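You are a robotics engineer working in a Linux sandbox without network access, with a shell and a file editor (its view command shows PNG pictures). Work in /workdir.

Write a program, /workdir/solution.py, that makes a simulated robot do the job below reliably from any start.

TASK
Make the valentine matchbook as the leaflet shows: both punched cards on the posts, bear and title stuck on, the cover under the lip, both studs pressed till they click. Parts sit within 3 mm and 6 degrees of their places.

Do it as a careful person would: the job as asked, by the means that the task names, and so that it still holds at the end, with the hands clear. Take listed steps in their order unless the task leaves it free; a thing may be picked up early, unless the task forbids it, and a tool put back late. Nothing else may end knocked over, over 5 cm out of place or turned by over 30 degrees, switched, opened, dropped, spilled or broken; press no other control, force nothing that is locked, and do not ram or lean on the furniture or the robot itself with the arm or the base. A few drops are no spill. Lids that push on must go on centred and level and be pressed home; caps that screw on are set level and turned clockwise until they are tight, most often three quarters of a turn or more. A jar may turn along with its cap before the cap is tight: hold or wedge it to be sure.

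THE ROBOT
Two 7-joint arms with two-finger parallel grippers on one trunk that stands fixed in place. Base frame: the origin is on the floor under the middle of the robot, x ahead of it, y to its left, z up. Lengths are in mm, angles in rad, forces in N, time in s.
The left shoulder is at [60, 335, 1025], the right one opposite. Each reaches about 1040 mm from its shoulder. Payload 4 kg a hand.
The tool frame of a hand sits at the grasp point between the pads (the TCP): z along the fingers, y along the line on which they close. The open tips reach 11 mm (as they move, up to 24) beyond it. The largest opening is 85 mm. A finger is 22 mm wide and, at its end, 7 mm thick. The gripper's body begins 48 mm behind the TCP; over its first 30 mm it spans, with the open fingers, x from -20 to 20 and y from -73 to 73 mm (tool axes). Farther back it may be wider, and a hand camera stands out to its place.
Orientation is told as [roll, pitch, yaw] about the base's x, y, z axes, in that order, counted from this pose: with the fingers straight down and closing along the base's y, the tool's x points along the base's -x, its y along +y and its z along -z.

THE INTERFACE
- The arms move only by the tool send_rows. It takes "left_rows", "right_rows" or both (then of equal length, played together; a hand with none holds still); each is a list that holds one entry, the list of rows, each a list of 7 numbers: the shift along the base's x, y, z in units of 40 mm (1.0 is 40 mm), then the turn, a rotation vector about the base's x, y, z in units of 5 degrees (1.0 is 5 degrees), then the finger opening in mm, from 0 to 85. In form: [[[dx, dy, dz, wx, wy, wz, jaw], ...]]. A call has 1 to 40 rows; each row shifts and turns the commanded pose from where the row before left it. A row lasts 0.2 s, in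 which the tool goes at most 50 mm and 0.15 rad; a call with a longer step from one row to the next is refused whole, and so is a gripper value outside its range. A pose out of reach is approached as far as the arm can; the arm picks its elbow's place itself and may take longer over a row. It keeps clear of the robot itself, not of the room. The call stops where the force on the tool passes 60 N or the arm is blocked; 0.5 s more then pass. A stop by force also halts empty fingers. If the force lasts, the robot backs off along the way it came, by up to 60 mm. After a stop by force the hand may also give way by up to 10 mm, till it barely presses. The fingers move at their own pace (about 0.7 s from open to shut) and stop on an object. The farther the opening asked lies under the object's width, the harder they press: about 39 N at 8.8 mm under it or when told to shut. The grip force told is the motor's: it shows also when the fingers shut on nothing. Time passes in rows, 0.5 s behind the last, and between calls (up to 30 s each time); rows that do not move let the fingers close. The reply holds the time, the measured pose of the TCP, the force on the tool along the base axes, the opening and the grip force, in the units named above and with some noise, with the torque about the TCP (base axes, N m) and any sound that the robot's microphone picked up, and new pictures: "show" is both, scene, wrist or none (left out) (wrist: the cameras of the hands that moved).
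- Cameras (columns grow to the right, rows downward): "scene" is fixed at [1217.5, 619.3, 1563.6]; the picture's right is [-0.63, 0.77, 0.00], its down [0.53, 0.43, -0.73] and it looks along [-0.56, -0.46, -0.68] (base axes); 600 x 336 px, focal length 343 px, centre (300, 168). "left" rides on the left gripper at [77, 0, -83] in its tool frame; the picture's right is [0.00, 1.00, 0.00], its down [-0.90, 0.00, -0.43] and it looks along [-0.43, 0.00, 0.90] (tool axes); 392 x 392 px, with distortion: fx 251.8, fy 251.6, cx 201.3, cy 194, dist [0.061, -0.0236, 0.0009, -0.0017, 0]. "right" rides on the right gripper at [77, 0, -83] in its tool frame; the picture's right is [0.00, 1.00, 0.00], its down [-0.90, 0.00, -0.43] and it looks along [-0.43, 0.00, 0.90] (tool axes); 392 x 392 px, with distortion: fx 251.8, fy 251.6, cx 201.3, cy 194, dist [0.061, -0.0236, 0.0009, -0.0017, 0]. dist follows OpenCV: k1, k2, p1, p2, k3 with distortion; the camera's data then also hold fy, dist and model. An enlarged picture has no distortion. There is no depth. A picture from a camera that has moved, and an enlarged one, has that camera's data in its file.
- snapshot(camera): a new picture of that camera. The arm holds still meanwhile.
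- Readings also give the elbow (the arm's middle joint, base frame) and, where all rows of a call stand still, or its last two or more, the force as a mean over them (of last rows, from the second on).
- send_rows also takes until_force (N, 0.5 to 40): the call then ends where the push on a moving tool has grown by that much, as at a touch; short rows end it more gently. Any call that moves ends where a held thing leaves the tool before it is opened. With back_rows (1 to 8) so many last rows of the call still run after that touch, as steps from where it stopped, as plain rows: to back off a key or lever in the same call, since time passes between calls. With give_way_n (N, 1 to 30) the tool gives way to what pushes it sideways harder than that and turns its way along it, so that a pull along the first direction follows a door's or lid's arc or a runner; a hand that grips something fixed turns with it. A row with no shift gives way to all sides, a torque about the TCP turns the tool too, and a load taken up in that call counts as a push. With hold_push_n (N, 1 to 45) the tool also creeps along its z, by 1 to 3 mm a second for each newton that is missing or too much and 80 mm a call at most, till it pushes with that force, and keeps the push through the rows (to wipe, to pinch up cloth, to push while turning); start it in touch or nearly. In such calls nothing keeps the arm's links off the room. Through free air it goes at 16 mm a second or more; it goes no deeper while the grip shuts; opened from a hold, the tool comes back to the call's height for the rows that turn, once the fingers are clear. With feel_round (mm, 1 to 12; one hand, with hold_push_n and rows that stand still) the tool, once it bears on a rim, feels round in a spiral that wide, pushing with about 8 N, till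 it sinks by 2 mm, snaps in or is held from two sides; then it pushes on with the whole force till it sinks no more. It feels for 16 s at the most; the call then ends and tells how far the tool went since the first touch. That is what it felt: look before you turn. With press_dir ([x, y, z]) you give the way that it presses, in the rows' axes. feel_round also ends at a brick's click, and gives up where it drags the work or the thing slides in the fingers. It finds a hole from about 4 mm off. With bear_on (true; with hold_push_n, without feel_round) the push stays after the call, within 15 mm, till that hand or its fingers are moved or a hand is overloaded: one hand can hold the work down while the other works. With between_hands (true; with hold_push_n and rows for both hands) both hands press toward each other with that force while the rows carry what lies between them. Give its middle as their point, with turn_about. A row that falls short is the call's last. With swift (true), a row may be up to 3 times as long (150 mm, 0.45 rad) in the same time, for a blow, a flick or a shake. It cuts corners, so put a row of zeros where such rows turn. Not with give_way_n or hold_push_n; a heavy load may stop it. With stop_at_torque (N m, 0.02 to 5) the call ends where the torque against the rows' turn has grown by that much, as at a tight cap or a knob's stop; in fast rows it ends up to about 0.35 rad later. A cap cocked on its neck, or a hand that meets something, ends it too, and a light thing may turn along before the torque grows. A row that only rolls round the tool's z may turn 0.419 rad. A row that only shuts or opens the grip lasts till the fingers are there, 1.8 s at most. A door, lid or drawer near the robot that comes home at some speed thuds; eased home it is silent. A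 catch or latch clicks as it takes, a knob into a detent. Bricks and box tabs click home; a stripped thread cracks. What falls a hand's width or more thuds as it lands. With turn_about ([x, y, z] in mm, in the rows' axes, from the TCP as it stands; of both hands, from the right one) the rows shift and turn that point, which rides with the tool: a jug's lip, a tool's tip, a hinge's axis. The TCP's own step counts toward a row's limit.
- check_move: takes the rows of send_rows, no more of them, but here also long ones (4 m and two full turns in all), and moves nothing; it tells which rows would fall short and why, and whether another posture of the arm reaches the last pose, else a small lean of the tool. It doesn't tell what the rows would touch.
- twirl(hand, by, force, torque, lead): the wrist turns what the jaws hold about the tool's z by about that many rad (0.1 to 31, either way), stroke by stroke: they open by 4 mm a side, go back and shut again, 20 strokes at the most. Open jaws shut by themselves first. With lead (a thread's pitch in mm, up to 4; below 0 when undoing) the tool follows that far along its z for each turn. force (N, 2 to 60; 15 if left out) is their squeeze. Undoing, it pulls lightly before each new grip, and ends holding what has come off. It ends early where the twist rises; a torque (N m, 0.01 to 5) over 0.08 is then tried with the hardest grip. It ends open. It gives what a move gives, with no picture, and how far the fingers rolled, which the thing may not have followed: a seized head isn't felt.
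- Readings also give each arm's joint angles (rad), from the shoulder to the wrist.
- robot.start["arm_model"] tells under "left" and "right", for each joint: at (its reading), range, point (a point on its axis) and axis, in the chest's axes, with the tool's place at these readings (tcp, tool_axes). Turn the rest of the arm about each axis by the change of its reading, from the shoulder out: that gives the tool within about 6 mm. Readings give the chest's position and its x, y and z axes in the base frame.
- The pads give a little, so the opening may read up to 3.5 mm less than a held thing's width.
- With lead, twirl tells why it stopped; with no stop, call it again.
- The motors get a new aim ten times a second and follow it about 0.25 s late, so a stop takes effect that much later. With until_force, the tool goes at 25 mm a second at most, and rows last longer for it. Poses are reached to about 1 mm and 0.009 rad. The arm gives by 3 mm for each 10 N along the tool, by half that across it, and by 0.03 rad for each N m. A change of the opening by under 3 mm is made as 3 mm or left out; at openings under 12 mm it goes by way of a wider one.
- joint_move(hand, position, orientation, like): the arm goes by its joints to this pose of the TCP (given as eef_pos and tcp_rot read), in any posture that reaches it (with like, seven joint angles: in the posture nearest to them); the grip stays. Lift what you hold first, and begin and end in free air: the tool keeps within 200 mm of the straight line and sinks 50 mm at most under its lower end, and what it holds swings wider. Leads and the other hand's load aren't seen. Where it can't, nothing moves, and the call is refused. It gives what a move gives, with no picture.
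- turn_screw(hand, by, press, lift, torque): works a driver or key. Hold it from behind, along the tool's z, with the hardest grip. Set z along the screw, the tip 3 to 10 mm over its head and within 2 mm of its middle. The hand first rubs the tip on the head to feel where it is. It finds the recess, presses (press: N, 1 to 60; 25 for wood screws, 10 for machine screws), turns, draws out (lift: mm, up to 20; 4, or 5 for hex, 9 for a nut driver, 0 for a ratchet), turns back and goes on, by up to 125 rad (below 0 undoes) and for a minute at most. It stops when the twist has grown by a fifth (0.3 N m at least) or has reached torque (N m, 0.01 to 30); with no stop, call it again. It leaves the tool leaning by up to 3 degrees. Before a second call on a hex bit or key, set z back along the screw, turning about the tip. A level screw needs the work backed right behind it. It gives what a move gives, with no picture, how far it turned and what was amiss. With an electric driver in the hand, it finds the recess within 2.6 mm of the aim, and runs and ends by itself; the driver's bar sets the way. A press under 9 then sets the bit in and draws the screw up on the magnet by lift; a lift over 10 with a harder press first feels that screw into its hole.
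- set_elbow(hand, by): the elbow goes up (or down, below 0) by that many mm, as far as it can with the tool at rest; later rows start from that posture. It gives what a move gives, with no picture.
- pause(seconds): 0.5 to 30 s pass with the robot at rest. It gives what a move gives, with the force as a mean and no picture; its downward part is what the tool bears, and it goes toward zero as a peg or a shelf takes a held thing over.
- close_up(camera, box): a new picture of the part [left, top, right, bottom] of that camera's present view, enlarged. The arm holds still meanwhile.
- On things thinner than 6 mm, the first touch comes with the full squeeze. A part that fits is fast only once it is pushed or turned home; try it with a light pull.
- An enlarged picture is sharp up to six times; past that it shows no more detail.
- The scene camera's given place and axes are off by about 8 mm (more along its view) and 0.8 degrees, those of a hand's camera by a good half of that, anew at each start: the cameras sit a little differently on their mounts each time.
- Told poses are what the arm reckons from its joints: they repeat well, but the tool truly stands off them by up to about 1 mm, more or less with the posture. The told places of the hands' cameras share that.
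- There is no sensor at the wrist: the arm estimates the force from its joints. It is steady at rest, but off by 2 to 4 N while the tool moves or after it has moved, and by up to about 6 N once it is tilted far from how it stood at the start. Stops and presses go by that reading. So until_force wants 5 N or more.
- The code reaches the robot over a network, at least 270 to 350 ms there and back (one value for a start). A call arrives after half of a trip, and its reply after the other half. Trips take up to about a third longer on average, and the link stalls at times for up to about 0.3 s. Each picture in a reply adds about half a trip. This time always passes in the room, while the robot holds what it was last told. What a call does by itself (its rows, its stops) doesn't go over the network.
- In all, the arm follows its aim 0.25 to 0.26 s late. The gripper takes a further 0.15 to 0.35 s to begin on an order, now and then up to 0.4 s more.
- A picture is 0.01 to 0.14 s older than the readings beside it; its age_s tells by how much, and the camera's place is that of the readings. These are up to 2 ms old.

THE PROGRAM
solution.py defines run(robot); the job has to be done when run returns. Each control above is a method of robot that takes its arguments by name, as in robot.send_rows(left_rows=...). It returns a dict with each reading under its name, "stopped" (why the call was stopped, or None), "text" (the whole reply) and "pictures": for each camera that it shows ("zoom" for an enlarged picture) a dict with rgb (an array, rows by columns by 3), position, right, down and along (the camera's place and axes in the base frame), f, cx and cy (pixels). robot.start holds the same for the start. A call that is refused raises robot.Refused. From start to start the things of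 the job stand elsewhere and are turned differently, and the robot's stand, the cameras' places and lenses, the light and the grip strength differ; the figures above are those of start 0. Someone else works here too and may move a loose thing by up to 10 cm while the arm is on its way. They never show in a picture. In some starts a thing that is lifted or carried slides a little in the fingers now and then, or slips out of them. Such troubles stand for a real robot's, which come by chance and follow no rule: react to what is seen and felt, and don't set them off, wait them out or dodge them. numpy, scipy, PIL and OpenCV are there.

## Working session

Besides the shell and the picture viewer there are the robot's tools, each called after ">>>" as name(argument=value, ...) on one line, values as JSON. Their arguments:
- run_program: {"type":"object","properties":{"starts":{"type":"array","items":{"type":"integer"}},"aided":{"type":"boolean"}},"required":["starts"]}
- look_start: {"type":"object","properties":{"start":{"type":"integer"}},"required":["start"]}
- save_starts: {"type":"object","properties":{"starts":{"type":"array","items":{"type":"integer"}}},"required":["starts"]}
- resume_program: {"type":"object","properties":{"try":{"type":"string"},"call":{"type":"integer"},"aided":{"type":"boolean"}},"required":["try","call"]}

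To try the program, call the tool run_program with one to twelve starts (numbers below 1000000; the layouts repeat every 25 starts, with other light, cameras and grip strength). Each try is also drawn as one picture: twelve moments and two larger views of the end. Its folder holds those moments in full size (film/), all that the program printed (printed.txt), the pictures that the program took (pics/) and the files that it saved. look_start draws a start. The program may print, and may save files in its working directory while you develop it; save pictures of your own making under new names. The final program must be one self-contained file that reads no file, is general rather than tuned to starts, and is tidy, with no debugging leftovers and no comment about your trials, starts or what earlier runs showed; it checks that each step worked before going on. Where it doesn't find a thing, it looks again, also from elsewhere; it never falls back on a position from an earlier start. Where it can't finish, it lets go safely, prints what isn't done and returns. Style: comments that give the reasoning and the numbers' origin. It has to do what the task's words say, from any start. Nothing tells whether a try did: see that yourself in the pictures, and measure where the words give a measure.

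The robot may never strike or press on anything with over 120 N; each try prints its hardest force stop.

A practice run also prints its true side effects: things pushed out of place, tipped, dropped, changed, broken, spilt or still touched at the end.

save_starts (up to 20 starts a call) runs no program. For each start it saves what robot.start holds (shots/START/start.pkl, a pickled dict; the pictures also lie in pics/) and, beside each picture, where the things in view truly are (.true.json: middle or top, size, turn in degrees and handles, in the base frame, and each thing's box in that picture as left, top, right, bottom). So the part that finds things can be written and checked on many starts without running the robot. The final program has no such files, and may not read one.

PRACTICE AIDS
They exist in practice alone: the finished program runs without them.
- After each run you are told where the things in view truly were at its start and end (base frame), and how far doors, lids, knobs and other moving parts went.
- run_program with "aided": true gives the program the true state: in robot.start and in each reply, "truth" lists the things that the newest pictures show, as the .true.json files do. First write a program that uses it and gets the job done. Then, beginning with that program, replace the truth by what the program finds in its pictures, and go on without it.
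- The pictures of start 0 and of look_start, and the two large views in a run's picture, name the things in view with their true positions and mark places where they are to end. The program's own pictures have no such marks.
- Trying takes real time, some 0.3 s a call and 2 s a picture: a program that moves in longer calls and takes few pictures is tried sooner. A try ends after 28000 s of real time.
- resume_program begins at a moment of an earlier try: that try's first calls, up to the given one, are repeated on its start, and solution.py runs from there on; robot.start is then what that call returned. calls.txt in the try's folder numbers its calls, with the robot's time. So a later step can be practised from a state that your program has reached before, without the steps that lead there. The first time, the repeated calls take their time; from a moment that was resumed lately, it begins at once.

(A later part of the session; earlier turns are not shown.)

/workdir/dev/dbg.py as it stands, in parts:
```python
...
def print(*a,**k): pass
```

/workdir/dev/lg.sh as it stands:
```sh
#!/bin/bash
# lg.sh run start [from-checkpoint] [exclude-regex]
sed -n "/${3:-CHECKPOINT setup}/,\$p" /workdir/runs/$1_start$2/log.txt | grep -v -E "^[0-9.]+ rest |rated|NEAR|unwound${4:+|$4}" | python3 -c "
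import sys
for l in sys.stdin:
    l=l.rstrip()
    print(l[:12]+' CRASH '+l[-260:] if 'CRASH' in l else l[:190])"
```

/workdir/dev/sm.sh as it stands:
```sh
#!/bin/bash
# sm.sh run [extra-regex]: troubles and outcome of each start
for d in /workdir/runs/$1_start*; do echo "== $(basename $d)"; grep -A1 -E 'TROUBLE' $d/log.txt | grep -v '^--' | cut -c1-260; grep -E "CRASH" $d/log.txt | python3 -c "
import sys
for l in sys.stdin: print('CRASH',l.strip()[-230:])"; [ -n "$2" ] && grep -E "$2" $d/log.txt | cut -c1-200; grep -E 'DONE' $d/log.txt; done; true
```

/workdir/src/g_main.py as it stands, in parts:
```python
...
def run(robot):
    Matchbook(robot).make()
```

>>> run_program(starts=[62,63,64,65,66,67,68,69], aided=true)

```text
start 62: the program ran to its end; ended at 1174 s after 594 calls; force stops 0; side effects: none; picture: runs/054_start62/film.png
truly, at the start (base frame, mm): blue punched card middle [725.0, 155.0, 771.0], turned 178.0 degrees; pink punched card middle [725.0, -275.0, 771.0], turned -178.0 degrees; padded bear sticker middle [630.0, 138.0, 771.0], turned 180.0 degrees; padded title sticker middle [630.0, -295.0, 771.0], turned 180.0 degrees; red press stud middle [634.0, -9.0, 766.0], turned 163.0 degrees; red press stud middle [758.0, -90.0, 766.0], turned 4.0 degrees; matchbook wrap front cover middle [690.0, -133.0, 768.0], turned to -0.0 degrees (shut 90.0, open 0.0); matchbook wrap spine middle [690.0, -86.0, 768.0], turned to -0.0 degrees (shut 90.0, open 0.0); grey project board middle [685.0, -60.0, 760.0], turned -90.0 degrees; matchbook wrap middle [690.0, -30.0, 768.0], turned 180.0 degrees; matchbook wrap foot fold middle [690.0, 26.0, 768.0], turned to 0.0 degrees (shut 90.0, open 0.0); matchbook wrap lip middle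 [690.0, 41.0, 768.0], turned to 0.0 degrees (shut 90.0, open 0.0); matchbook leaflet middle [675.0, 463.0, 883.0], turned -95.0 degrees; floral card scrap middle [886.0, -204.0, 756.0], turned -92.0 degrees
truly, at the end (base frame, mm): pink punched card middle [690.0, -41.0, 771.0], turned -179.0 degrees; padded bear sticker middle [691.0, -49.0, 773.0], turned -179.0 degrees; padded title sticker middle [631.0, -295.0, 771.0], turned 180.0 degrees; red press stud middle [713.0, -119.0, 775.0], turned -41.0 degrees; red press stud middle [616.0, -190.0, 770.0], turned 9.0 degrees; matchbook leaflet middle [675.0, 463.0, 883.0], turned -95.0 degrees
truly, parts that move: matchbook wrap front cover turns from 90 (shut) to 0 (open) degrees: -0 at the start, -0.3 to 95.8 on the way, 54.4 at the end; matchbook wrap spine turns from 90 (shut) to 0 (open) degrees: -0 at the start, -1.5 to 118.7 on the way, 86.1 at the end; matchbook wrap foot fold turns from 90 (shut) to 0 (open) degrees: 0 at the start, -0.3 to 120.7 on the way, 70.2 at the end; matchbook wrap lip turns from 90 (shut) to 0 (open) degrees: 0 at the start, -0.7 to 85.7 on the way, 27.8 at the end

start 63: the program ran to its end; ended at 1265 s after 660 calls; force stops 0; side effects: none; picture: runs/054_start63/film.png
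truly, at the start (base frame, mm): blue punched card middle [675.0, 155.0, 771.0], turned 178.0 degrees; pink punched card middle [675.0, -275.0, 771.0], turned -178.0 degrees; padded bear sticker middle [580.0, 138.0, 771.0], turned 180.0 degrees; padded title sticker middle [580.0, -295.0, 771.0], turned 180.0 degrees; red press stud middle [558.0, 25.0, 766.0], turned 20.0 degrees; red press stud middle [575.0, -80.0, 766.0], turned -115.0 degrees; matchbook leaflet middle [649.0, 505.0, 883.0], turned -91.0 degrees; matchbook wrap front cover middle [640.0, -133.0, 768.0], turned to -0.0 degrees (shut 90.0, open 0.0); matchbook wrap spine middle [640.0, -86.0, 768.0], turned to -0.0 degrees (shut 90.0, open 0.0); grey project board middle [635.0, -60.0, 760.0], turned -90.0 degrees; matchbook wrap middle [640.0, -30.0, 768.0], turned 180.0 degrees; matchbook wrap foot fold middle [640.0, 26.0, 768.0], turned to 0.0 degrees (shut 90.0, open 0.0); matchbook wrap lip middle [640.0, 41.0, 768.0], turned to 0.0 degrees (shut 90.0, open 0.0); floral card scrap middle [836.0, -204.0, 756.0], turned -92.0 degrees; pink library card middle [835.0, 335.0, 750.0], turned -86.0 degrees; cream library card middle [832.0, 415.0, 750.0], turned -93.0 degrees
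truly, at the end (base frame, mm): blue punched card middle [643.0, -30.0, 770.0], turned 179.0 degrees; padded bear sticker middle [642.0, -39.0, 773.0], turned 178.0 degrees; padded title sticker middle [598.0, -296.0, 770.0], turned -179.0 degrees; red press stud middle [625.0, 12.0, 780.0], turned -62.0 degrees; red press stud middle [661.0, 11.0, 780.0], turned -25.0 degrees; matchbook leaflet middle [649.0, 505.0, 883.0], turned -91.0 degrees
truly, parts that move: matchbook wrap front cover turns from 90 (shut) to 0 (open) degrees: -0 at the start, -0.1 to 103.1 on the way, 80.6 at the end; matchbook wrap spine turns from 90 (shut) to 0 (open) degrees: -0 at the start, -2.1 to 118.3 on the way, 98.9 at the end; matchbook wrap foot fold turns from 90 (shut) to 0 (open) degrees: 0 at the start, -0.1 to 110.8 on the way, 100.8 at the end; matchbook wrap lip turns from 90 (shut) to 0 (open) degrees: 0 at the start, 0 to 96.8 on the way, 77.2 at the end

start 64: the program ran to its end; ended at 1049 s after 527 calls; force stops 0; side effects: mb stud1 on the floor; picture: runs/054_start64/film.png
truly, at the start (base frame, mm): blue punched card middle [725.0, 55.0, 771.0], turned 178.0 degrees; pink punched card middle [725.0, -375.0, 771.0], turned -178.0 degrees; padded bear sticker middle [630.0, 39.0, 771.0], turned -180.0 degrees; padded title sticker middle [630.0, -395.0, 771.0], turned -180.0 degrees; red press stud middle [797.0, -336.0, 758.0], turned -55.0 degrees; red press stud middle [620.0, -85.0, 766.0], turned 143.0 degrees; matchbook wrap front cover middle [690.0, -233.0, 768.0], turned to -0.0 degrees (shut 90.0, open 0.0); matchbook wrap spine middle [690.0, -185.0, 768.0], turned to -0.0 degrees (shut 90.0, open 0.0); grey project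 board middle [685.0, -160.0, 760.0], turned -90.0 degrees; matchbook wrap middle [690.0, -130.0, 768.0], turned -180.0 degrees; matchbook wrap foot fold middle [690.0, -74.0, 768.0], turned to 0.0 degrees (shut 90.0, open 0.0); matchbook wrap lip middle [690.0, -59.0, 768.0], turned to 0.0 degrees (shut 90.0, open 0.0); matchbook leaflet middle [686.0, 386.0, 883.0], turned -88.0 degrees
truly, at the end (base frame, mm): blue punched card middle [706.0, -113.0, 770.0], turned -158.0 degrees; padded bear sticker middle [711.0, -122.0, 773.0], turned -159.0 degrees; padded title sticker middle [631.0, -395.0, 771.0], turned 180.0 degrees; red press stud middle [616.0, -290.0, 770.0], turned 7.0 degrees; red press stud middle [837.0, -234.0, 7.0], turned 126.0 degrees; matchbook leaflet middle [686.0, 386.0, 883.0], turned -88.0 degrees
truly, parts that move: matchbook wrap front cover turns from 90 (shut) to 0 (open) degrees: -0 at the start, -0 to 95.8 on the way, 55.1 at the end; matchbook wrap spine turns from 90 (shut) to 0 (open) degrees: -0 at the start, -2.1 to 118.8 on the way, 40.5 at the end; matchbook wrap foot fold turns from 90 (shut) to 0 (open) degrees: 0 at the start, -0.1 to 115.4 on the way, 73.3 at the end; matchbook wrap lip turns from 90 (shut) to 0 (open) degrees: 0 at the start, 0 to 99 on the way, 58 at the end

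start 65: the program ran to its end; ended at 1046 s after 558 calls; force stops 0; side effects: none; picture: runs/054_start65/film.png
truly, at the start (base frame, mm): blue punched card middle [675.0, 205.0, 771.0], turned 178.0 degrees; pink punched card middle [675.0, -225.0, 771.0], turned -178.0 degrees; padded bear sticker middle [580.0, 188.0, 771.0], turned 180.0 degrees; padded title sticker middle [580.0, -245.0, 771.0], turned 180.0 degrees; red press stud middle [565.0, 82.0, 766.0], turned 157.0 degrees; red press stud middle [663.0, -145.0, 766.0], turned -61.0 degrees; matchbook wrap front cover middle [640.0, -83.0, 768.0], turned to -0.0 degrees (shut 90.0, open 0.0); matchbook wrap spine middle [640.0, -36.0, 768.0], turned to -0.0 degrees (shut 90.0, open 0.0); grey project board middle [635.0, -10.0, 760.0], turned -90.0 degrees; matchbook wrap middle [640.0, 20.0, 768.0], turned 180.0 degrees; matchbook wrap foot fold middle [640.0, 76.0, 768.0], turned to 0.0 degrees (shut 90.0, open 0.0); matchbook leaflet middle [639.0, 502.0, 883.0], turned -90.0 degrees; matchbook wrap lip middle [640.0, 91.0, 768.0], turned to 0.0 degrees (shut 90.0, open 0.0); floral card scrap middle [836.0, -154.0, 756.0], turned -92.0 degrees
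truly, at the end (base frame, mm): blue punched card middle [643.0, 26.0, 770.0], turned -179.0 degrees; padded bear sticker middle [642.0, 16.0, 773.0], turned -180.0 degrees; padded title sticker middle [643.0, -12.0, 777.0], turned -179.0 degrees; red press stud middle [661.0, 67.0, 780.0], turned 121.0 degrees; matchbook leaflet middle [639.0, 502.0, 883.0], turned -90.0 degrees
truly, parts that move: matchbook wrap front cover turns from 90 (shut) to 0 (open) degrees: -0 at the start, -2.6 to 98.9 on the way, 96.3 at the end; matchbook wrap spine turns from 90 (shut) to 0 (open) degrees: -0 at the start, -1.9 to 118.4 on the way, 83.2 at the end; matchbook wrap foot fold turns from 90 (shut) to 0 (open) degrees: 0 at the start, 0 to 115.5 on the way, 101.1 at the end; matchbook wrap lip turns from 90 (shut) to 0 (open) degrees: 0 at the start, 0 to 95.8 on the way, 76.8 at the end; punch lever turns from 0 (shut) to 13 (open) degrees: -0 at the start, -0 to -0 on the way, -0 at the end

start 66: the program ran to its end; ended at 1629 s after 812 calls; force stops 0; side effects: none; picture: runs/054_start66/film.png
truly, at the start (base frame, mm): blue punched card middle [625.0, 155.0, 771.0], turned 178.0 degrees; pink punched card middle [625.0, -275.0, 771.0], turned -178.0 degrees; padded bear sticker middle [530.0, 138.0, 771.0], turned 180.0 degrees; padded title sticker middle [530.0, -295.0, 771.0], turned 180.0 degrees; red press stud middle [562.0, -198.0, 766.0], turned -81.0 degrees; red press stud middle [476.0, -76.0, 758.0], turned 137.0 degrees; matchbook wrap front cover middle [590.0, -133.0, 768.0], turned to -0.0 degrees (shut 90.0, open 0.0); matchbook wrap spine middle [590.0, -86.0, 768.0], turned to -0.0 degrees (shut 90.0,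 open 0.0); grey project board middle [585.0, -60.0, 760.0], turned -90.0 degrees; matchbook wrap middle [590.0, -30.0, 768.0], turned 180.0 degrees; matchbook leaflet middle [573.0, 442.0, 883.0], turned -87.0 degrees; matchbook wrap foot fold middle [590.0, 26.0, 768.0], turned to 0.0 degrees (shut 90.0, open 0.0); matchbook wrap lip middle [590.0, 41.0, 768.0], turned to 0.0 degrees (shut 90.0, open 0.0); floral card scrap middle [786.0, -204.0, 756.0], turned -92.0 degrees
truly, at the end (base frame, mm): padded title sticker middle [580.0, -257.0, 759.0], turned -180.0 degrees; red press stud middle [570.0, 17.0, 780.0], turned -39.0 degrees; matchbook leaflet middle [573.0, 442.0, 883.0], turned -87.0 degrees; word sticker middle [746.0, -455.0, 751.0], turned -90.0 degrees
truly, parts that move: matchbook wrap front cover turns from 90 (shut) to 0 (open) degrees: -0 at the start, -0 to 96.6 on the way, 92.9 at the end; matchbook wrap spine turns from 90 (shut) to 0 (open) degrees: -0 at the start, -2.4 to 118.4 on the way, 86.6 at the end; matchbook wrap foot fold turns from 90 (shut) to 0 (open) degrees: 0 at the start, -1.1 to 110.6 on the way, 101.3 at the end; matchbook wrap lip turns from 90 (shut) to 0 (open) degrees: 0 at the start, -1.1 to 85.4 on the way, 76.6 at the end; punch lever turns from 0 (shut) to 13 (open) degrees: -0 at the start, -0 to -0 on the way, -0 at the end; heart matchbook cover turns from 0 (shut) to 165 (open) degrees: -0 at the start, -0 to -0 on the way, -0 at the end

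start 67: the program ran to its end; ended at 1266 s after 671 calls; force stops 0; side effects: none; picture: runs/054_start67/film.png
truly, at the start (base frame, mm): blue punched card middle [675.0, 155.0, 771.0], turned 178.0 degrees; pink punched card middle [675.0, -275.0, 771.0], turned -178.0 degrees; padded bear sticker middle [580.0, 139.0, 771.0], turned -180.0 degrees; padded title sticker middle [580.0, -295.0, 771.0], turned -180.0 degrees; red press stud middle [521.0, -173.0, 758.0], turned -172.0 degrees; red press stud middle [585.0, -190.0, 765.0], turned 88.0 degrees; matchbook wrap lip middle [640.0, 41.0, 768.0], turned to 0.0 degrees (shut 90.0, open 0.0); matchbook wrap foot fold middle [640.0, 26.0, 768.0], turned to 0.0 degrees (shut 90.0, open 0.0); matchbook wrap front cover middle [640.0, -133.0, 768.0], turned to -0.0 degrees (shut 90.0, open 0.0); matchbook wrap spine middle [640.0, -85.0, 768.0], turned to -0.0 degrees (shut 90.0, open 0.0); matchbook wrap middle [640.0, -30.0, 768.0], turned -180.0 degrees; grey project board middle [635.0, -60.0, 760.0], turned -90.0 degrees; matchbook leaflet middle [610.0, 485.0, 883.0], turned -90.0 degrees; pink library card middle [835.0, 335.0, 750.0], turned -86.0 degrees
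truly, at the end (base frame, mm): padded title sticker middle [638.0, -65.0, 777.0], turned 179.0 degrees; red press stud middle [624.0, 14.0, 780.0], turned 101.0 degrees; matchbook leaflet middle [610.0, 485.0, 883.0], turned -90.0 degrees
truly, parts that move: matchbook wrap lip turns from 90 (shut) to 0 (open) degrees: 0 at the start, 0 to 94.1 on the way, 77 at the end; matchbook wrap foot fold turns from 90 (shut) to 0 (open) degrees: 0 at the start, 0 to 112.2 on the way, 101 at the end; matchbook wrap front cover turns from 90 (shut) to 0 (open) degrees: -0 at the start, -0.1 to 96.4 on the way, 93.7 at the end; matchbook wrap spine turns from 90 (shut) to 0 (open) degrees: -0 at the start, -1.7 to 119.2 on the way, 85.8 at the end

start 68: the program ran to its end; ended at 718 s after 412 calls; force stops 0; side effects: none; picture: runs/054_start68/film.png
truly, at the start (base frame, mm): blue punched card middle [675.0, 205.0, 771.0], turned 178.0 degrees; pink punched card middle [675.0, -225.0, 771.0], turned -178.0 degrees; padded bear sticker middle [580.0, 189.0, 771.0], turned -180.0 degrees; padded title sticker middle [580.0, -245.0, 771.0], turned -180.0 degrees; red press stud middle [579.0, 95.0, 766.0], turned -22.0 degrees; red press stud middle [536.0, -163.0, 766.0], turned -56.0 degrees; matchbook leaflet middle [643.0, 527.0, 883.0], turned -91.0 degrees; matchbook wrap spine middle [640.0, -35.0, 768.0], turned to -0.0 degrees (shut 90.0, open 0.0); matchbook wrap front cover middle [640.0, -83.0, 768.0], turned to -0.0 degrees (shut 90.0, open 0.0); matchbook wrap middle [640.0, 20.0, 768.0], turned -180.0 degrees; matchbook wrap lip middle [640.0, 91.0, 768.0], turned to 0.0 degrees (shut 90.0, open 0.0); grey project board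 middle [635.0, -10.0, 760.0], turned -90.0 degrees; matchbook wrap foot fold middle [640.0, 76.0, 768.0], turned to 0.0 degrees (shut 90.0, open 0.0)
truly, at the end (base frame, mm): blue punched card middle [641.0, 24.0, 770.0], turned -178.0 degrees; pink punched card middle [482.0, 432.0, 1064.0], turned 179.0 degrees; padded bear sticker middle [484.0, 429.0, 1056.0], turned 179.0 degrees; padded title sticker middle [580.0, -245.0, 771.0], turned -180.0 degrees; red press stud middle [566.0, -186.0, 770.0], turned -23.0 degrees; red press stud middle [564.0, -141.0, 770.0], turned -63.0 degrees; matchbook leaflet middle [643.0, 527.0, 883.0], turned -91.0 degrees
truly, parts that move: matchbook wrap spine turns from 90 (shut) to 0 (open) degrees: -0 at the start, -2 to 0.2 on the way, 0.1 at the end; matchbook wrap front cover turns from 90 (shut) to 0 (open) degrees: -0 at the start, -2.6 to -0 on the way, -0.1 at the end; matchbook wrap lip turns from 90 (shut) to 0 (open) degrees: 0 at the start, 0 to 0 on the way, -0 at the end; matchbook wrap foot fold turns from 90 (shut) to 0 (open) degrees: 0 at the start, 0 to 0.1 on the way, 0.1 at the end; punch lever turns from 0 (shut) to 13 (open) degrees: -0 at the start, -0 to -0 on the way, -0 at the end

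start 69: the program ran to its end; ended at 1680 s after 862 calls; force stops 0; side effects: none; picture: runs/054_start69/film.png
truly, at the start (base frame, mm): blue punched card middle [725.0, 255.0, 771.0], turned 178.0 degrees; pink punched card middle [725.0, -175.0, 771.0], turned -178.0 degrees; padded bear sticker middle [630.0, 238.0, 771.0], turned 180.0 degrees; padded title sticker middle [630.0, -195.0, 771.0], turned 180.0 degrees; red press stud middle [671.0, -92.0, 766.0], turned -107.0 degrees; red press stud middle [632.0, -2.0, 766.0], turned 155.0 degrees; matchbook wrap front cover middle [690.0, -33.0, 768.0], turned to -0.0 degrees (shut 90.0, open 0.0); matchbook wrap spine middle [690.0, 14.0, 768.0], turned to -0.0 degrees (shut 90.0, open 0.0); grey project board middle [685.0, 40.0, 760.0], turned -90.0 degrees; matchbook wrap middle [690.0, 70.0, 768.0], turned 180.0 degrees; matchbook wrap foot fold middle [690.0, 126.0, 768.0], turned to 0.0 degrees (shut 90.0, open 0.0); matchbook wrap lip middle [690.0, 141.0, 768.0], turned to 0.0 degrees (shut 90.0, open 0.0)
truly, at the end (base frame, mm): padded title sticker middle [679.0, -196.0, 759.0], turned -180.0 degrees; red press stud middle [708.0, 117.0, 780.0], turned -107.0 degrees; red press stud middle [672.0, 117.0, 780.0], turned -160.0 degrees; matchbook leaflet middle [671.0, 596.0, 883.0], turned -86.0 degrees
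truly, parts that move: matchbook wrap front cover turns from 90 (shut) to 0 (open) degrees: -0 at the start, -0.5 to 95.9 on the way, 92.6 at the end; matchbook wrap spine turns from 90 (shut) to 0 (open) degrees: -0 at the start, -1.7 to 118.8 on the way, 86.9 at the end; matchbook wrap foot fold turns from 90 (shut) to 0 (open) degrees: 0 at the start, 0 to 118.2 on the way, 101.5 at the end; matchbook wrap lip turns from 90 (shut) to 0 (open) degrees: 0 at the start, 0 to 89.5 on the way, 76.3 at the end; heart matchbook cover turns from 0 (shut) to 165 (open) degrees: -0 at the start, -0 to -0 on the way, -0 at the end; punch lever turns from 0 (shut) to 13 (open) degrees: -0 at the start, -0 to -0 on the way, -0 at the end
```

```bash
cd /workdir; dev/sm.sh 054 'HINGE end'
```

```text
== 054_start62
152.0 TROUBLE forced drop parked 0.85
152.0    TRUE red press stud:[616, -220, 766] y179.0 t104 | red press stud:[758, -90, 766] y4.0 t0
377.3 TROUBLE something slipped out of the left hand
377.3    TRUE bear sticker:[630, 138, 771] y180.0 t0 | blue card:[692, -29, 773] y-178.0 t4 | pink card:[725, -275, 771] y-178.0 t0 | title sticker:[630, -295, 771] y180.0 t0
462.5 TROUBLE forced drop pink 0.78
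462.5    TRUE bear sticker:[630, 138, 771] y180.0 t0 | blue card:[689, -27, 770] y-180.0 t0 | pink card:[697, -70, 771] y-180.0 t0 | title sticker:[630, -295, 771] y180.0 t0
889.8 TROUBLE forced drop stud1 0.62
889.8    TRUE red press stud:[616, -190, 770] y5.0 t0 | red press stud:[713, -118, 775] y-41.0 t90
911.9 TROUBLE a post's mouth is not to be seen
911.9    TRUE red press stud:[709, -12, 789] y5.0 t0 | red press stud:[713, -119, 775] y-41.0 t90
970.5 TROUBLE a post's mouth is not to be seen
970.5    TRUE red press stud:[709, -11, 789] y7.0 t1 | red press stud:[713, -119, 775] y-41.0 t90
1028.7 TROUBLE a post's mouth is not to be seen
1028.7    TRUE red press stud:[708, -12, 789] y7.0 t0 | red press stud:[713, -119, 775] y-41.0 t90
1088.0 TROUBLE a post's mouth is not to be seen
1088.0    TRUE red press stud:[709, -12, 789] y7.0 t0 | red press stud:[713, -119, 775] y-41.0 t90
1146.6 TROUBLE a post's mouth is not to be seen
1146.6    TRUE red press stud:[708, -12, 789] y7.0 t0 | red press stud:[713, -119, 775] y-41.0 t90
CRASH 1159.1 CRASH make:1702>persist:1652 GiveUp('gave up after 6 tries')
== 054_start63
159.1 TROUBLE forced drop parked 0.41
159.1    TRUE red press stud:[558, -85, 765] y-97.0 t90 | red press stud:[598, -83, 766] y-77.0 t173
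458.0 TROUBLE forced drop bear 0.52
458.0    TRUE bear sticker:[640, 74, 766] y-179.0 t12 | blue card:[640, -28, 770] y-179.0 t0 | pink card:[640, -28, 771] y-179.0 t0 | title sticker:[580, -295, 771] y180.0 t0
712.6 TROUBLE forced drop stud1 0.52
712.6    TRUE red press stud:[566, -190, 770] y-24.0 t0 | red press stud:[617, -94, 776] y-48.0 t120
807.2 TROUBLE forced drop stud2 0.41
807.2    TRUE red press stud:[599, -102, 766] y-35.0 t180 | red press stud:[660, 11, 780] y-24.0 t0
985.5 TROUBLE forced drop title 0.05
985.5    TRUE bear sticker:[642, -39, 773] y178.0 t0 | blue card:[643, -30, 770] y179.0 t0 | title sticker:[598, -296, 770] y-179.0 t24
1034.6 TROUBLE the title is nowhere to be seen
1034.6    TRUE bear sticker:[642, -39, 773] y178.0 t0 | blue card:[643, -30, 770] y179.0 t0 | title sticker:[598, -296, 770] y-179.0 t24
1086.2 TROUBLE the title is nowhere to be seen
1086.2    TRUE bear sticker:[642, -39, 773] y178.0 t0 | blue card:[643, -30, 770] y179.0 t0 | title sticker:[598, -296, 770] y-179.0 t24
1136.6 TROUBLE the title is nowhere to be seen
1136.6    TRUE bear sticker:[642, -39, 773] y178.0 t0 | blue card:[643, -30, 770] y179.0 t0 | title sticker:[598, -296, 770] y-179.0 t24
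1188.8 TROUBLE the title is nowhere to be seen
1188.8    TRUE bear sticker:[642, -39, 773] y178.0 t0 | blue card:[643, -30, 770] y179.0 t0 | title sticker:[598, -296, 770] y-179.0 t24
1242.1 TROUBLE the title is nowhere to be seen
1242.1    TRUE bear sticker:[642, -39, 773] y178.0 t0 | blue card:[643, -30, 770] y179.0 t0 | title sticker:[598, -296, 770] y-179.0 t24
CRASH 1247.2 CRASH make:1702>persist:1652 GiveUp('gave up after 6 tries')
== 054_start64
155.3 TROUBLE forced drop parked 0.79
155.3    TRUE red press stud:[641, -275, 766] y66.0 t180
171.5 TROUBLE no stud is to be seen where one should be
171.5    TRUE red press stud:[619, -223, 766] y66.0 t180
438.5 TROUBLE forced drop bear 0.79
438.5    TRUE bear sticker:[689, -94, 773] y180.0 t0 | blue card:[690, -128, 770] y180.0 t0 | pink card:[690, -127, 771] y-180.0 t0 | title sticker:[630, -395, 771] y-180.0 t0
732.5 TROUBLE forced drop stud1 0.97
732.5    TRUE red press stud:[616, -290, 770] y4.0 t0 | red press stud:[716, -106, 781] y-50.0 t43
775.0 TROUBLE a post's mouth is not to be seen
775.0    TRUE red press stud:[711, -111, 790] y4.0 t0 | red press stud:[719, -81, 781] y-56.0 t55
832.8 TROUBLE a post's mouth is not to be seen
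832.8    TRUE red press stud:[710, -111, 790] y5.0 t2 | red press stud:[719, -81, 781] y-56.0 t55
891.6 TROUBLE a post's mouth is not to be seen
891.6    TRUE red press stud:[710, -111, 790] y5.0 t0 | red press stud:[719, -81, 781] y-56.0 t55
950.6 TROUBLE a post's mouth is not to be seen
950.6    TRUE red press stud:[709, -111, 789] y6.0 t0 | red press stud:[719, -81, 781] y-56.0 t55
1008.9 TROUBLE a post's mouth is not to be seen
1008.9    TRUE red press stud:[709, -111, 789] y6.0 t0 | red press stud:[718, -81, 781] y-56.0 t55
CRASH 1020.8 CRASH make:1702>persist:1652 GiveUp('gave up after 6 tries')
== 054_start65
148.8 TROUBLE forced drop parked 0.54
148.8    TRUE red press stud:[568, -81, 766] y-137.0 t180 | red press stud:[663, -145, 766] y-61.0 t0
395.2 TROUBLE forced drop pink 0.47
395.2    TRUE bear sticker:[580, 188, 771] y180.0 t0 | blue card:[641, 22, 770] y-180.0 t0 | pink card:[656, -90, 770] y-178.0 t0 | title sticker:[580, -245, 771] y180.0 t0
669.9 TROUBLE forced drop stud1 0.39
669.9    TRUE red press stud:[566, -139, 770] y121.0 t0 | red press stud:[602, -68, 766] y68.0 t180
767.9 TROUBLE forced drop stud2 0.87
767.9    TRUE red press stud:[575, -49, 765] y167.0 t90 | red press stud:[660, 66, 780] y121.0 t0
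907.9 TROUBLE forced drop title 0.84
907.9    TRUE bear sticker:[642, 16, 773] y-180.0 t0 | blue card:[643, 26, 770] y-179.0 t0 | title sticker:[638, -47, 769] y-179.0 t0
958.9 TROUBLE forced drop title 0.93
958.9    TRUE bear sticker:[642, 16, 773] y-180.0 t0 | blue card:[643, 26, 770] y-179.0 t0 | title sticker:[642, -11, 777] y-180.0 t0
1036.3    HINGE end spine 83.2 cover 96.3 foot 101.1 lip 76.8 | [643.0, 24.0, 768.0] y-179.0 t0
1036.3 DONE
== 054_start66
145.3 TROUBLE forced drop parked 0.83
145.3    TRUE red press stud:[515, -230, 773] y-167.0 t42 | red press stud:[562, -198, 766] y-81.0 t0
321.0 TROUBLE forced drop blue 0.57
321.0    TRUE bear sticker:[530, 138, 771] y180.0 t0 | blue card:[606, 51, 769] y-180.0 t12 | pink card:[625, -275, 771] y-178.0 t0 | title sticker:[530, -295, 771] y180.0 t0
642.7 TROUBLE forced drop stud1 0.48
642.7    TRUE red press stud:[515, -190, 770] y-80.0 t0 | red press stud:[536, -120, 765] y-69.0 t90
738.1 TROUBLE forced drop stud2 0.56
738.1    TRUE red press stud:[456, -203, 757] y140.0 t90 | red press stud:[606, 16, 780] y-81.0 t0
902.2 TROUBLE forced drop title 0.29
902.2    TRUE title sticker:[580, -257, 759] y-180.0 t0
1060.5 TROUBLE the title cannot be brought to where a hand can take it
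1060.5    TRUE title sticker:[580, -257, 759] y-180.0 t0
1195.6 TROUBLE the title cannot be brought to where a hand can take it
1195.6    TRUE title sticker:[580, -257, 759] y-180.0 t0
1332.5 TROUBLE the title cannot be brought to where a hand can take it
1332.5    TRUE title sticker:[580, -257, 759] y-180.0 t0
1471.1 TROUBLE the title cannot be brought to where a hand can take it
1471.1    TRUE title sticker:[580, -257, 759] y-180.0 t0
1607.6 TROUBLE the title cannot be brought to where a hand can take it
1607.6    TRUE title sticker:[580, -257, 759] y-180.0 t0
CRASH 1610.3 CRASH make:1702>persist:1652 GiveUp('gave up after 6 tries')
== 054_start67
135.3 TROUBLE no stud is to be seen where one should be
135.3    TRUE red press stud:[515, -232, 756] y-168.0 t42 | red press stud:[585, -190, 765] y88.0 t90
172.6 TROUBLE forced drop parked 0.66
172.6    TRUE red press stud:[544, -273, 766] y134.0 t180 | red press stud:[585, -190, 765] y88.0 t90
451.7 TROUBLE forced drop pink 0.27
451.7    TRUE bear sticker:[580, 139, 771] y-180.0 t0 | blue card:[640, -28, 770] y-180.0 t0 | pink card:[663, -194, 767] y-177.0 t10 | title sticker:[580, -295, 771] y-180.0 t0
734.8 TROUBLE forced drop stud1 0.82
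734.8    TRUE red press stud:[566, -190, 770] y49.0 t0 | red press stud:[647, -18, 783] y-119.0 t179
829.3 TROUBLE forced drop stud2 0.48
829.3    TRUE red press stud:[607, -56, 784] y-125.0 t126 | red press stud:[659, 14, 780] y48.0 t0
1028.0 TROUBLE forced drop title 0.73
1028.0    TRUE title sticker:[637, -124, 769] y180.0 t0
1081.3 TROUBLE forced drop title 0.76
1081.3    TRUE title sticker:[638, -65, 777] y179.0 t1
1122.7 TROUBLE the title is nowhere to be seen
1122.7    TRUE title sticker:[638, -65, 777] y179.0 t1
1166.5 TROUBLE the title is nowhere to be seen
1166.5    TRUE title sticker:[638, -65, 777] y179.0 t1
1210.7 TROUBLE the title is nowhere to be seen
1210.7    TRUE title sticker:[638, -65, 777] y179.0 t1
1255.8 TROUBLE the title is nowhere to be seen
1255.8    TRUE title sticker:[638, -65, 777] y179.0 t1
CRASH 1260.7 CRASH make:1702>persist:1652 GiveUp('gave up after 6 tries')
== 054_start68
143.2 TROUBLE forced drop parked 0.47
143.2    TRUE red press stud:[556, -164, 766] y-62.0 t0 | red press stud:[579, 95, 766] y-22.0 t0
359.1 TROUBLE forced drop pink 0.51
359.1    TRUE bear sticker:[580, 189, 771] y-180.0 t0 | blue card:[640, 22, 770] y-180.0 t0 | pink card:[657, -96, 770] y-179.0 t0 | title sticker:[580, -245, 771] y-180.0 t0
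436.1 TROUBLE something slipped out of the right hand
436.1    TRUE bear sticker:[615, 139, 759] y-179.0 t0 | blue card:[640, 24, 770] y-179.0 t0 | pink card:[640, 23, 771] y-179.0 t0 | title sticker:[580, -245, 771] y-180.0 t0
536.9 TROUBLE the bear is not over its place
536.9    TRUE bear sticker:[484, 431, 1056] y-180.0 t85 | blue card:[641, 24, 770] y-178.0 t0 | pink card:[482, 434, 1064] y-180.0 t85 | title sticker:[580, -245, 771] y-180.0 t0
577.3 TROUBLE the bear is nowhere to be seen
577.3    TRUE bear sticker:[484, 429, 1056] y-180.0 t79 | blue card:[641, 24, 770] y-178.0 t0 | pink card:[482, 432, 1064] y-180.0 t79 | title sticker:[580, -245, 771] y-180.0 t0
622.9 TROUBLE the bear is nowhere to be seen
622.9    TRUE bear sticker:[484, 428, 1056] y-179.0 t79 | blue card:[641, 24, 770] y-178.0 t0 | pink card:[482, 432, 1064] y-179.0 t79 | title sticker:[580, -245, 771] y-180.0 t0
667.7 TROUBLE the bear is nowhere to be seen
667.7    TRUE bear sticker:[484, 429, 1056] y-180.0 t79 | blue card:[641, 24, 770] y-178.0 t0 | pink card:[482, 432, 1064] y-180.0 t79 | title sticker:[580, -245, 771] y-180.0 t0
707.3 TROUBLE the right hand cannot look at [617. 306. 767.]
707.3    TRUE bear sticker:[484, 428, 1056] y-179.0 t78 | blue card:[641, 24, 770] y-178.0 t0 | pink card:[482, 432, 1064] y-179.0 t78 | title sticker:[580, -245, 771] y-180.0 t0
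712.4 TROUBLE the bear is nowhere to be seen
712.4    TRUE bear sticker:[484, 428, 1056] y-178.0 t78 | blue card:[641, 24, 770] y-178.0 t0 | pink card:[482, 432, 1064] y-178.0 t78 | title sticker:[580, -245, 771] y-180.0 t0
CRASH 712.4 CRASH make:1702>persist:1652 GiveUp('gave up after 6 tries')
== 054_start69
147.3 TROUBLE forced drop parked 0.86
147.3    TRUE red press stud:[613, -170, 765] y171.0 t90 | red press stud:[671, -92, 766] y-107.0 t0
363.4 TROUBLE forced drop pink 0.83
363.4    TRUE bear sticker:[630, 238, 771] y180.0 t0 | blue card:[691, 71, 770] y-180.0 t0 | pink card:[696, 24, 771] y-179.0 t0 | title sticker:[630, -195, 771] y180.0 t0
740.5 TROUBLE forced drop stud1 0.15
740.5    TRUE red press stud:[616, -90, 770] y-107.0 t0 | red press stud:[630, -72, 766] y64.0 t180
838.6 TROUBLE forced drop stud2 0.84
838.6    TRUE red press stud:[620, -7, 765] y11.0 t90 | red press stud:[710, 115, 780] y-107.0 t0
853.2 TROUBLE no stud is to be seen where one should be
853.2    TRUE red press stud:[634, -65, 765] y176.0 t90 | red press stud:[710, 115, 780] y-107.0 t0
1004.8 TROUBLE forced drop title 0.13
1004.8    TRUE title sticker:[679, -196, 759] y-180.0 t0
1155.3 TROUBLE the title cannot be brought to where a hand can take it
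1155.3    TRUE title sticker:[679, -196, 759] y-180.0 t0
1281.0 TROUBLE the title cannot be brought to where a hand can take it
1281.0    TRUE title sticker:[679, -196, 759] y-180.0 t0
1412.1 TROUBLE the title cannot be brought to where a hand can take it
1412.1    TRUE title sticker:[679, -196, 759] y-180.0 t0
1539.9 TROUBLE the title cannot be brought to where a hand can take it
1539.9    TRUE title sticker:[679, -196, 759] y-180.0 t0
1670.1 TROUBLE the title cannot be brought to where a hand can take it
1670.1    TRUE title sticker:[679, -196, 759] y-180.0 t0
CRASH 1672.8 CRASH make:1702>persist:1652 GiveUp('gave up after 6 tries')
```

```bash
cd /workdir; dev/lg.sh 054 68 'CHECKPOINT pink' | head -50; ls runs/054_start68/pics | tail -75 | head -40 | tr '\n' ' '; cat dev/mont.py | head -30; cat dev/bench.py
```

```text
417.0 CHECKPOINT pink
419.5 book coarse <[-1.99, 2.17, 0.0] y0.79 t0.0> 0.92
419.5 book <[-0.09, 2.08, -0.05] y0.80 t0.0> 198
419.5    TRUE wrap foot fold:0.1 | wrap front cover:-0.1 | wrap lip:0.0 | wrap spine:0.2 | wrap:[640, 22, 768] y-179.0 t0
419.5 misplaced bear <[-57.73, 175.14, -0.5] y-0.18 t0.0>
423.8 locate bear <[-60.15, 169.4, 4.3] y0.61 t0.0> 0.96
432.3 gripped right [0.0, -8.0, 0.0] 3.60 24.50 18.50 [0.29, -0.74, 0.18] [-0.3, 1.5, -0.5]
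436.1    REPLY right stopped in row 7 (right hand): the held thing left the tool; the commanded pose is now the measured one q [-4.0, 75.0, -56.0, 66.0, 15.0, 38.0, 67.0] tool [639.3, 86.3, 
436.1 TROUBLE something slipped out of the right hand
436.1    TRUE bear sticker:[615, 139, 759] y-179.0 t0 | blue card:[640, 24, 770] y-179.0 t0 | pink card:[640, 23, 771] y-179.0 t0 | title sticker:[580, -245, 771] y-180.0 t0
441.3 book coarse <[-2.09, 2.05, 0.0] y0.80 t0.0> 0.92
441.3 book <[-0.18, 2.27, 0.1] y0.81 t0.0> 196
441.3    TRUE wrap foot fold:0.1 | wrap front cover:-0.1 | wrap lip:0.0 | wrap spine:0.2 | wrap:[640, 22, 768] y-179.0 t0
444.2 book coarse <[-2.18, 2.24, 0.0] y0.81 t0.0> 0.91
444.2 book <[-0.12, 2.16, 0.07] y0.80 t0.0> 196
444.2    TRUE wrap foot fold:0.1 | wrap front cover:-0.1 | wrap lip:0.0 | wrap spine:0.2 | wrap:[640, 22, 768] y-179.0 t0
448.5 found bear <[-55.82, 163.01, 4.26] y21.98 t50.2> [13.15, 48.47, -5.95] 0.20 0.20
448.5    TRUE bear sticker:[615, 139, 759] y-179.0 t0
464.2 spotted bear [-24.0, 122.0] 0.86 [-24.0, 118.0] 0.83 [-76.0, -160.0] 0.38 [-60.0, -264.0] 0.47
468.9 found bear <[-25.0, 119.0, -8.6] y1.50 t0.0> [0.0, 0.0, -0.0] 0.77 0.96
468.9    TRUE bear sticker:[615, 139, 759] y-179.0 t0
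468.9 misplaced bear <[-23.24, 124.68, -13.4] y0.70 t0.0>
474.7 locate bear <[-25.01, 119.5, -8.6] y1.50 t0.0> 0.89
483.4 gripped right [0.0, -8.0, 0.0] 2.60 24.80 18.10 [-0.47, 0.02, 0.47] [0.4, 1.4, -1.3]
487.0 book <[-0.01, 2.06, -0.18] y0.82 t0.0> 86
498.6 lowered [0.37, -0.47, 1.35] [0.0, -0.7, -3.0]
512.4 pinned [0.02, 17.48, -0.01] [-1.2, -0.9, 5.2] [1.0, -1.4, -4.8]
524.4 pressed [0.3, 17.6, -0.27] [-0.7, -0.4, 8.6]
536.9 book coarse <[-2.01, 2.03, 0.0] y0.82 t0.0> 0.91
536.9 book <[0.01, 2.06, 0.08] y0.71 t0.0> 198
536.9    TRUE wrap foot fold:0.1 | wrap front cover:-0.1 | wrap lip:-0.0 | wrap spine:0.1 | wrap:[640, 22, 768] y-179.0 t0
536.9 TROUBLE the bear is not over its place
536.9    TRUE bear sticker:[484, 431, 1056] y-180.0 t85 | blue card:[641, 24, 770] y-178.0 t0 | pink card:[482, 434, 1064] y-180.0 t85 | title sticker:[580, -245, 771] y-180.0 t0
542.1 book coarse <[-1.99, 2.03, 0.0] y0.71 t0.0> 0.91
542.1 book <[0.08, 2.01, 0.12] y0.69 t0.0> 198
542.1    TRUE wrap foot fold:0.1 | wrap front cover:-0.1 | wrap lip:-0.0 | wrap spine:0.1 | wrap:[640, 22, 768] y-179.0 t0
545.0 book coarse <[0.08, 2.01, 0.0] y0.69 t0.0> 0.90
545.0 book <[0.28, 1.86, 0.08] y0.71 t0.0> 198
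545.0    TRUE wrap foot fold:0.1 | wrap front cover:-0.1 | wrap lip:-0.0 | wrap spine:0.1 | wrap:[640, 22, 768] y-179.0 t0
549.5 found bear <[-28.92, 129.24, -8.6] y-20.25 t0.0> [0.0, 0.0, 0.0] 0.25 0.24
549.5    TRUE bear sticker:[484, 429, 1056] y-178.0 t78
563.7 spotted bear [36.0, 250.0] 0.32 [-34.0, -22.0] 0.31 [-76.0, -160.0] 0.38 [-60.0, -264.0] 0.47
566.9 found bear <[-62.6, -262.08, 5.6] y104.25 t0.0> [0.0, 0.0, 0.0] 0.32 0.27
566.9    TRUE bear sticker:[484, 429, 1056] y-179.0 t79
571.1 found bear <[-72.07, -156.88, -0.1] y3.00 t0.0> [0.0, 0.0, -0.0] 0.25 0.24
571.1    TRUE bear sticker:[484, 429, 1056] y-180.0 t78
577.3 found bear <[33.46, 249.57, -11.24] y-73.11 t14.8> [-5.21, -13.9, -0.63] 0.31 0.30
577.3    TRUE bear sticker:[484, 429, 1056] y180.0 t79
577.3 TROUBLE the bear is nowhere to be seen
577.3    TRUE bear sticker:[484, 429, 1056] y-180.0 t79 | blue card:[641, 24, 770] y-178.0 t0 | pink card:[482, 432, 1064] y-180.0 t79 | title sticker:[580, -245, 771] y-180.0 t0
393_scene.png 396_right.json 396_right.png 397_zoom.json 397_zoom.png 398_right.json 398_right.png 400_right.json 400_right.png 401_zoom.json 401_zoom.png 402_right.json 402_right.png 404_zoom.json 404_zoom.png 405_right.json 405_right.png 407_right.json 407_right.png 409_right.json 409_right.png 411_right.json 411_right.png 413_right.json 413_right.png 415_zoom.json 415_zoom.png 416_right.json 416_right.png 419_zoom.json 419_zoom.png 420_right.json 420_right.png 422_zoom.json 422_zoom.png 423_right.json 423_right.png 424_scene.json 424_scene.png 427_right.json import sys
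from PIL import Image, ImageDraw
out=sys.argv[1]; cols=int(sys.argv[2]); sc=float(sys.argv[3]); fs=sys.argv[4:]
ims=[Image.open(f).convert('RGB') for f in fs]
w=int(max(i.width for i in ims)*sc); h=int(max(i.height for i in ims)*sc)
rows=(len(ims)+cols-1)//cols
M=Image.new('RGB',(w*cols,h*rows))
for k,(i,f) in enumerate(zip(ims,fs)):
    i=i.resize((int(i.width*sc),int(i.height*sc)),Image.LANCZOS)
    ImageDraw.Draw(i).text((3,3),f.split('/')[-1],fill=(255,255,0))
    M.paste(i,((k%cols)*w,(k//cols)*h))
M.save(out)
exec(open('/workdir/dev/off.py').read())
import pickle,zlib
def job_from(f):
    st=pickle.loads(zlib.decompress(open(f,'rb').read()))
    r={'pictures':{'left':{},'right':{}}}
    for s in('left','right'): r.update({s+'_eef_pos':np.zeros(3),s+'_tcp_rot':np.zeros(3)})
    return restore(types.SimpleNamespace(start=r),Matchbook,st)
def cases(pattern):
    "run dir, time, part name, true centre, yaw, tile files, found files"
    for d in sorted(glob.glob('/workdir/runs/'+pattern)):
        L=open(d+'/log.txt').read().split('\n'); tiles=sorted(glob.glob(d+'/k*_tile.pkl')); T=[float(f.split('/k')[-1].split('_')[0]) for f in tiles]
        for i,l in enumerate(L):
            m=re.match(r'([\d.]+) spotted (blue card|pink card|bear|title)',l)
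            if not m: continue
            t=float(m.group(1)); k=T.index(t)
            tr=next((x for x in (re.search(m.group(2)+r' ?(?:sticker)?:(\[.*?\]) y(\S+) t(\d+)',q) for q in L[i:i+14]) if x),None)
            if not tr: continue
            sts=[f for f in sorted(glob.glob(d+'/s*.st')) if float(f.split('/s')[-1].split('_')[0])<=t]
            fo=[f for f in sorted(glob.glob(d+'/k*_found.pkl')) if t<float(f.split('/k')[-1].split('_')[0])<t+18]
            yield d,t,m.group(2),np.array(eval(tr.group(1)),float),float(tr.group(2)),tiles[k-3:k+1],fo,sts[-1]
def zoom_at(d,t,j,side='right'):
    Z=[float(c.split()[1]) for c in open(d+'/calls.txt') if 'close_up' in c]
    F=sorted(glob.glob(d+'/pics/*_zoom.png'),key=lambda f:int(f.split('/')[-1].split('_')[0])); a=getattr(j,side)
    return load(F[sum(z<=t for z in Z)],a.mount,a.bias,a.skew)
def pics(d,kind,t,n=1,side='right',j=None):
    "the last n pictures of this kind up to time t"
    C=[c.split() for c in open(d+'/calls.txt') if 'close_up' in c or 'snapshot' in c]
    F=sorted([f for f in glob.glob(d+'/pics/*.png') if not f.split('/')[-1].startswith('000_')],key=lambda f:int(f.split('/')[-1].split('_')[0]))
    assert len(F)==len(C),(len(F),len(C))
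    a=getattr(j,side)
    return [load(f,a.mount,a.bias,a.skew) for f in [f for f,c in zip(F,C) if float(c[1])<=t+.7 and f.endswith(f'_{kind}.png')][-n:]]
def job_at(d,t):
    return job_from([f for f in sorted(glob.glob(d+'/s*.st')) if float(f.split('/s')[-1].split('_')[0])<=t][-1])
```

```bash
cd /workdir; cat > dev/pt.py <<'P'
# pt.py RUNDIR t0 t1 [kinds]: montage of the pictures between two times
import sys,glob,subprocess
d=glob.glob('/workdir/runs/'+sys.argv[1])[0]; t0,t1=map(float,sys.argv[2:4]); kinds=sys.argv[4].split(',') if len(sys.argv)>4 else ['zoom','right','left','scene']
C=[c.split() for c in open(d+'/calls.txt') if 'close_up' in c or 'snapshot' in c]
F=sorted([f for f in glob.glob(d+'/pics/*.png') if not f.split('/')[-1].startswith('000_')],key=lambda f:int(f.split('/')[-1].split('_')[0]))
S=[(f,c[1]) for f,c in zip(F[-len(C):] if len(F)>=len(C) else F,C[-len(F):]) if t0<=float(c[1])<=t1 and f.split('_')[-1][:-4] in kinds]
print([(f.split('/')[-1],t) for f,t in S])
subprocess.run(['python3','/workdir/dev/mont.py','/tmp/m.png',str(min(4,len(S))),sys.argv[5] if len(sys.argv)>5 else '0.9']+[f for f,_ in S])
P
python3 dev/pt.py 054_start68 470 540 zoom,scene 0.8; grep -n -E " (49[0-9]|5[0-3][0-9])\.[0-9] s" runs/054_start68/calls.txt | tr '\n' ';'; for r in runs/051_start5*; do grep -E "lowered|pinned|pressed \[.*" $r/log.txt | head -3 | cut -c1-90 | tr '\n' ' '; echo; done
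```

```text
[('293_zoom.png', '475.0'), ('301_zoom.png', '487.3'), ('303_zoom.png', '493.1'), ('329_zoom.png', '538.0'), ('331_zoom.png', '538.9')]
263:263 492.7 s send_rows;264:264 493.1 s close_up;265:265 495.6 s send_rows;266:266 497.2 s send_rows;267:267 498.6 s send_rows;268:268 500.7 s send_rows;269:269 502.7 s send_rows;270:270 504.3 s send_rows;271:271 505.9 s send_rows;272:272 507.6 s send_rows;273:273 509.2 s send_rows;274:274 510.8 s send_rows;275:275 512.4 s send_rows;276:276 514.7 s send_rows;277:277 516.9 s send_rows;278:278 518.3 s send_rows;279:279 519.9 s send_rows;280:280 521.6 s send_rows;281:281 523.0 s send_rows;282:282 524.4 s send_rows;283:283 526.0 s send_rows;284:284 527.9 s send_rows;285:285 529.9 s send_rows;286:286 535.1 s send_rows;287:287 536.9 s send_rows;288:288 537.3 s snapshot;289:289 538.0 s close_up;290:290 538.5 s snapshot;291:291 538.9 s close_up;423.6 lowered [0.73, -0.34, 1.57] [-4.2, 1.1, -1.6] 436.3 pinned [0.29, 16.55, -0.1] [-3.0, -2.0, 7.6] [-4.6, 1.3, -3.0] 445.7 pressed [0.38, 16.53, -0.25] [-4.3, -1.2, 10.5] 
365.3 lowered [-0.02, -0.32, 1.37] [-0.1, -1.1, 0.8] 380.7 pinned [0.82, 16.89, -0.48] [2.4, -0.4, 5.9] [1.0, -1.0, 0.2] 390.1 pressed [0.64, 16.81, -0.72] [0.5, 0.5, 10.1] 
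383.8 lowered [0.72, 0.14, 1.51] [-1.1, 0.2, -2.4] 397.8 pinned [0.23, 16.63, -0.5] [-0.6, 2.3, 5.5] [0.8, -1.9, -3.3] 407.1 pressed [0.57, 16.27, -0.56] [-2.2, 2.8, 9.4] 
412.9 lowered [-0.06, 0.23, 1.57] [2.7, -0.3, -0.3] 427.0 pinned [-0.01, 17.47, -0.12] [-0.3, 0.2, 7.4] [2.4, -0.6, -2.1] 436.6 pressed [-0.24, 17.63, -0.37] [-1.3, 1.1, 11.6] 
350.5 lowered [-0.44, 0.35, 1.38] [0.2, -0.5, 3.4] 367.8 pinned [0.52, 16.73, -0.68] [-1.6, -2.6, 6.8] [1.4, -1.3, 1.8] 378.9 pressed [0.58, 16.59, -0.93] [-3.0, -1.6, 10.6] 
379.3 lowered [-0.14, 0.27, 1.77] [-0.6, 0.8, -1.0] 394.9 pinned [-0.12, 17.19, -0.01] [-4.3, 0.7, 6.3] [0.2, -2.0, -2.9] 404.2 pressed [0.48, 16.82, -0.23] [-4.9, 2.5, 10.6] 
518.0 lowered [-0.15, -0.03, 1.7] [-2.2, -3.0, 2.3] 533.6 pinned [0.4, 17.24, -0.5] [0.5, 7.0, 6.2] [-1.0, -3.6, 0.9] 543.0 pressed [0.66, 17.29, -0.45] [-0.2, 7.3, 10.1] 
351.5 lowered [-0.41, 0.18, 1.58] [-2.0, -0.8, 1.1] 365.4 pinned [0.5, 16.74, -0.23] [-2.1, 1.1, 2.4] [-1.6, -0.7, -0.1] 374.7 pressed [0.68, 16.69, -0.37] [-3.6, 2.2, 6.5] 
467.1 lowered [-0.25, 0.1, 1.53] [1.1, -0.7, -0.4] 481.0 pinned [0.63, 16.65, -0.72] [-3.9, 0.5, 8.2] [0.8, -1.4, -1.2] 488.8 pressed [0.61, 16.57, -0.81] [-5.1, -0.4, 12.2] 
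391.1 lowered [-0.22, -0.02, 1.76] [1.0, -0.9, 0.3] 404.9 pinned [-0.16, 17.49, -0.5] [-1.3, -1.5, 5.6] [0.9, -0.9, -0.8] 414.2 pressed [-0.13, 17.58, -0.88] [-2.3, -0.3, 8.6] 
```

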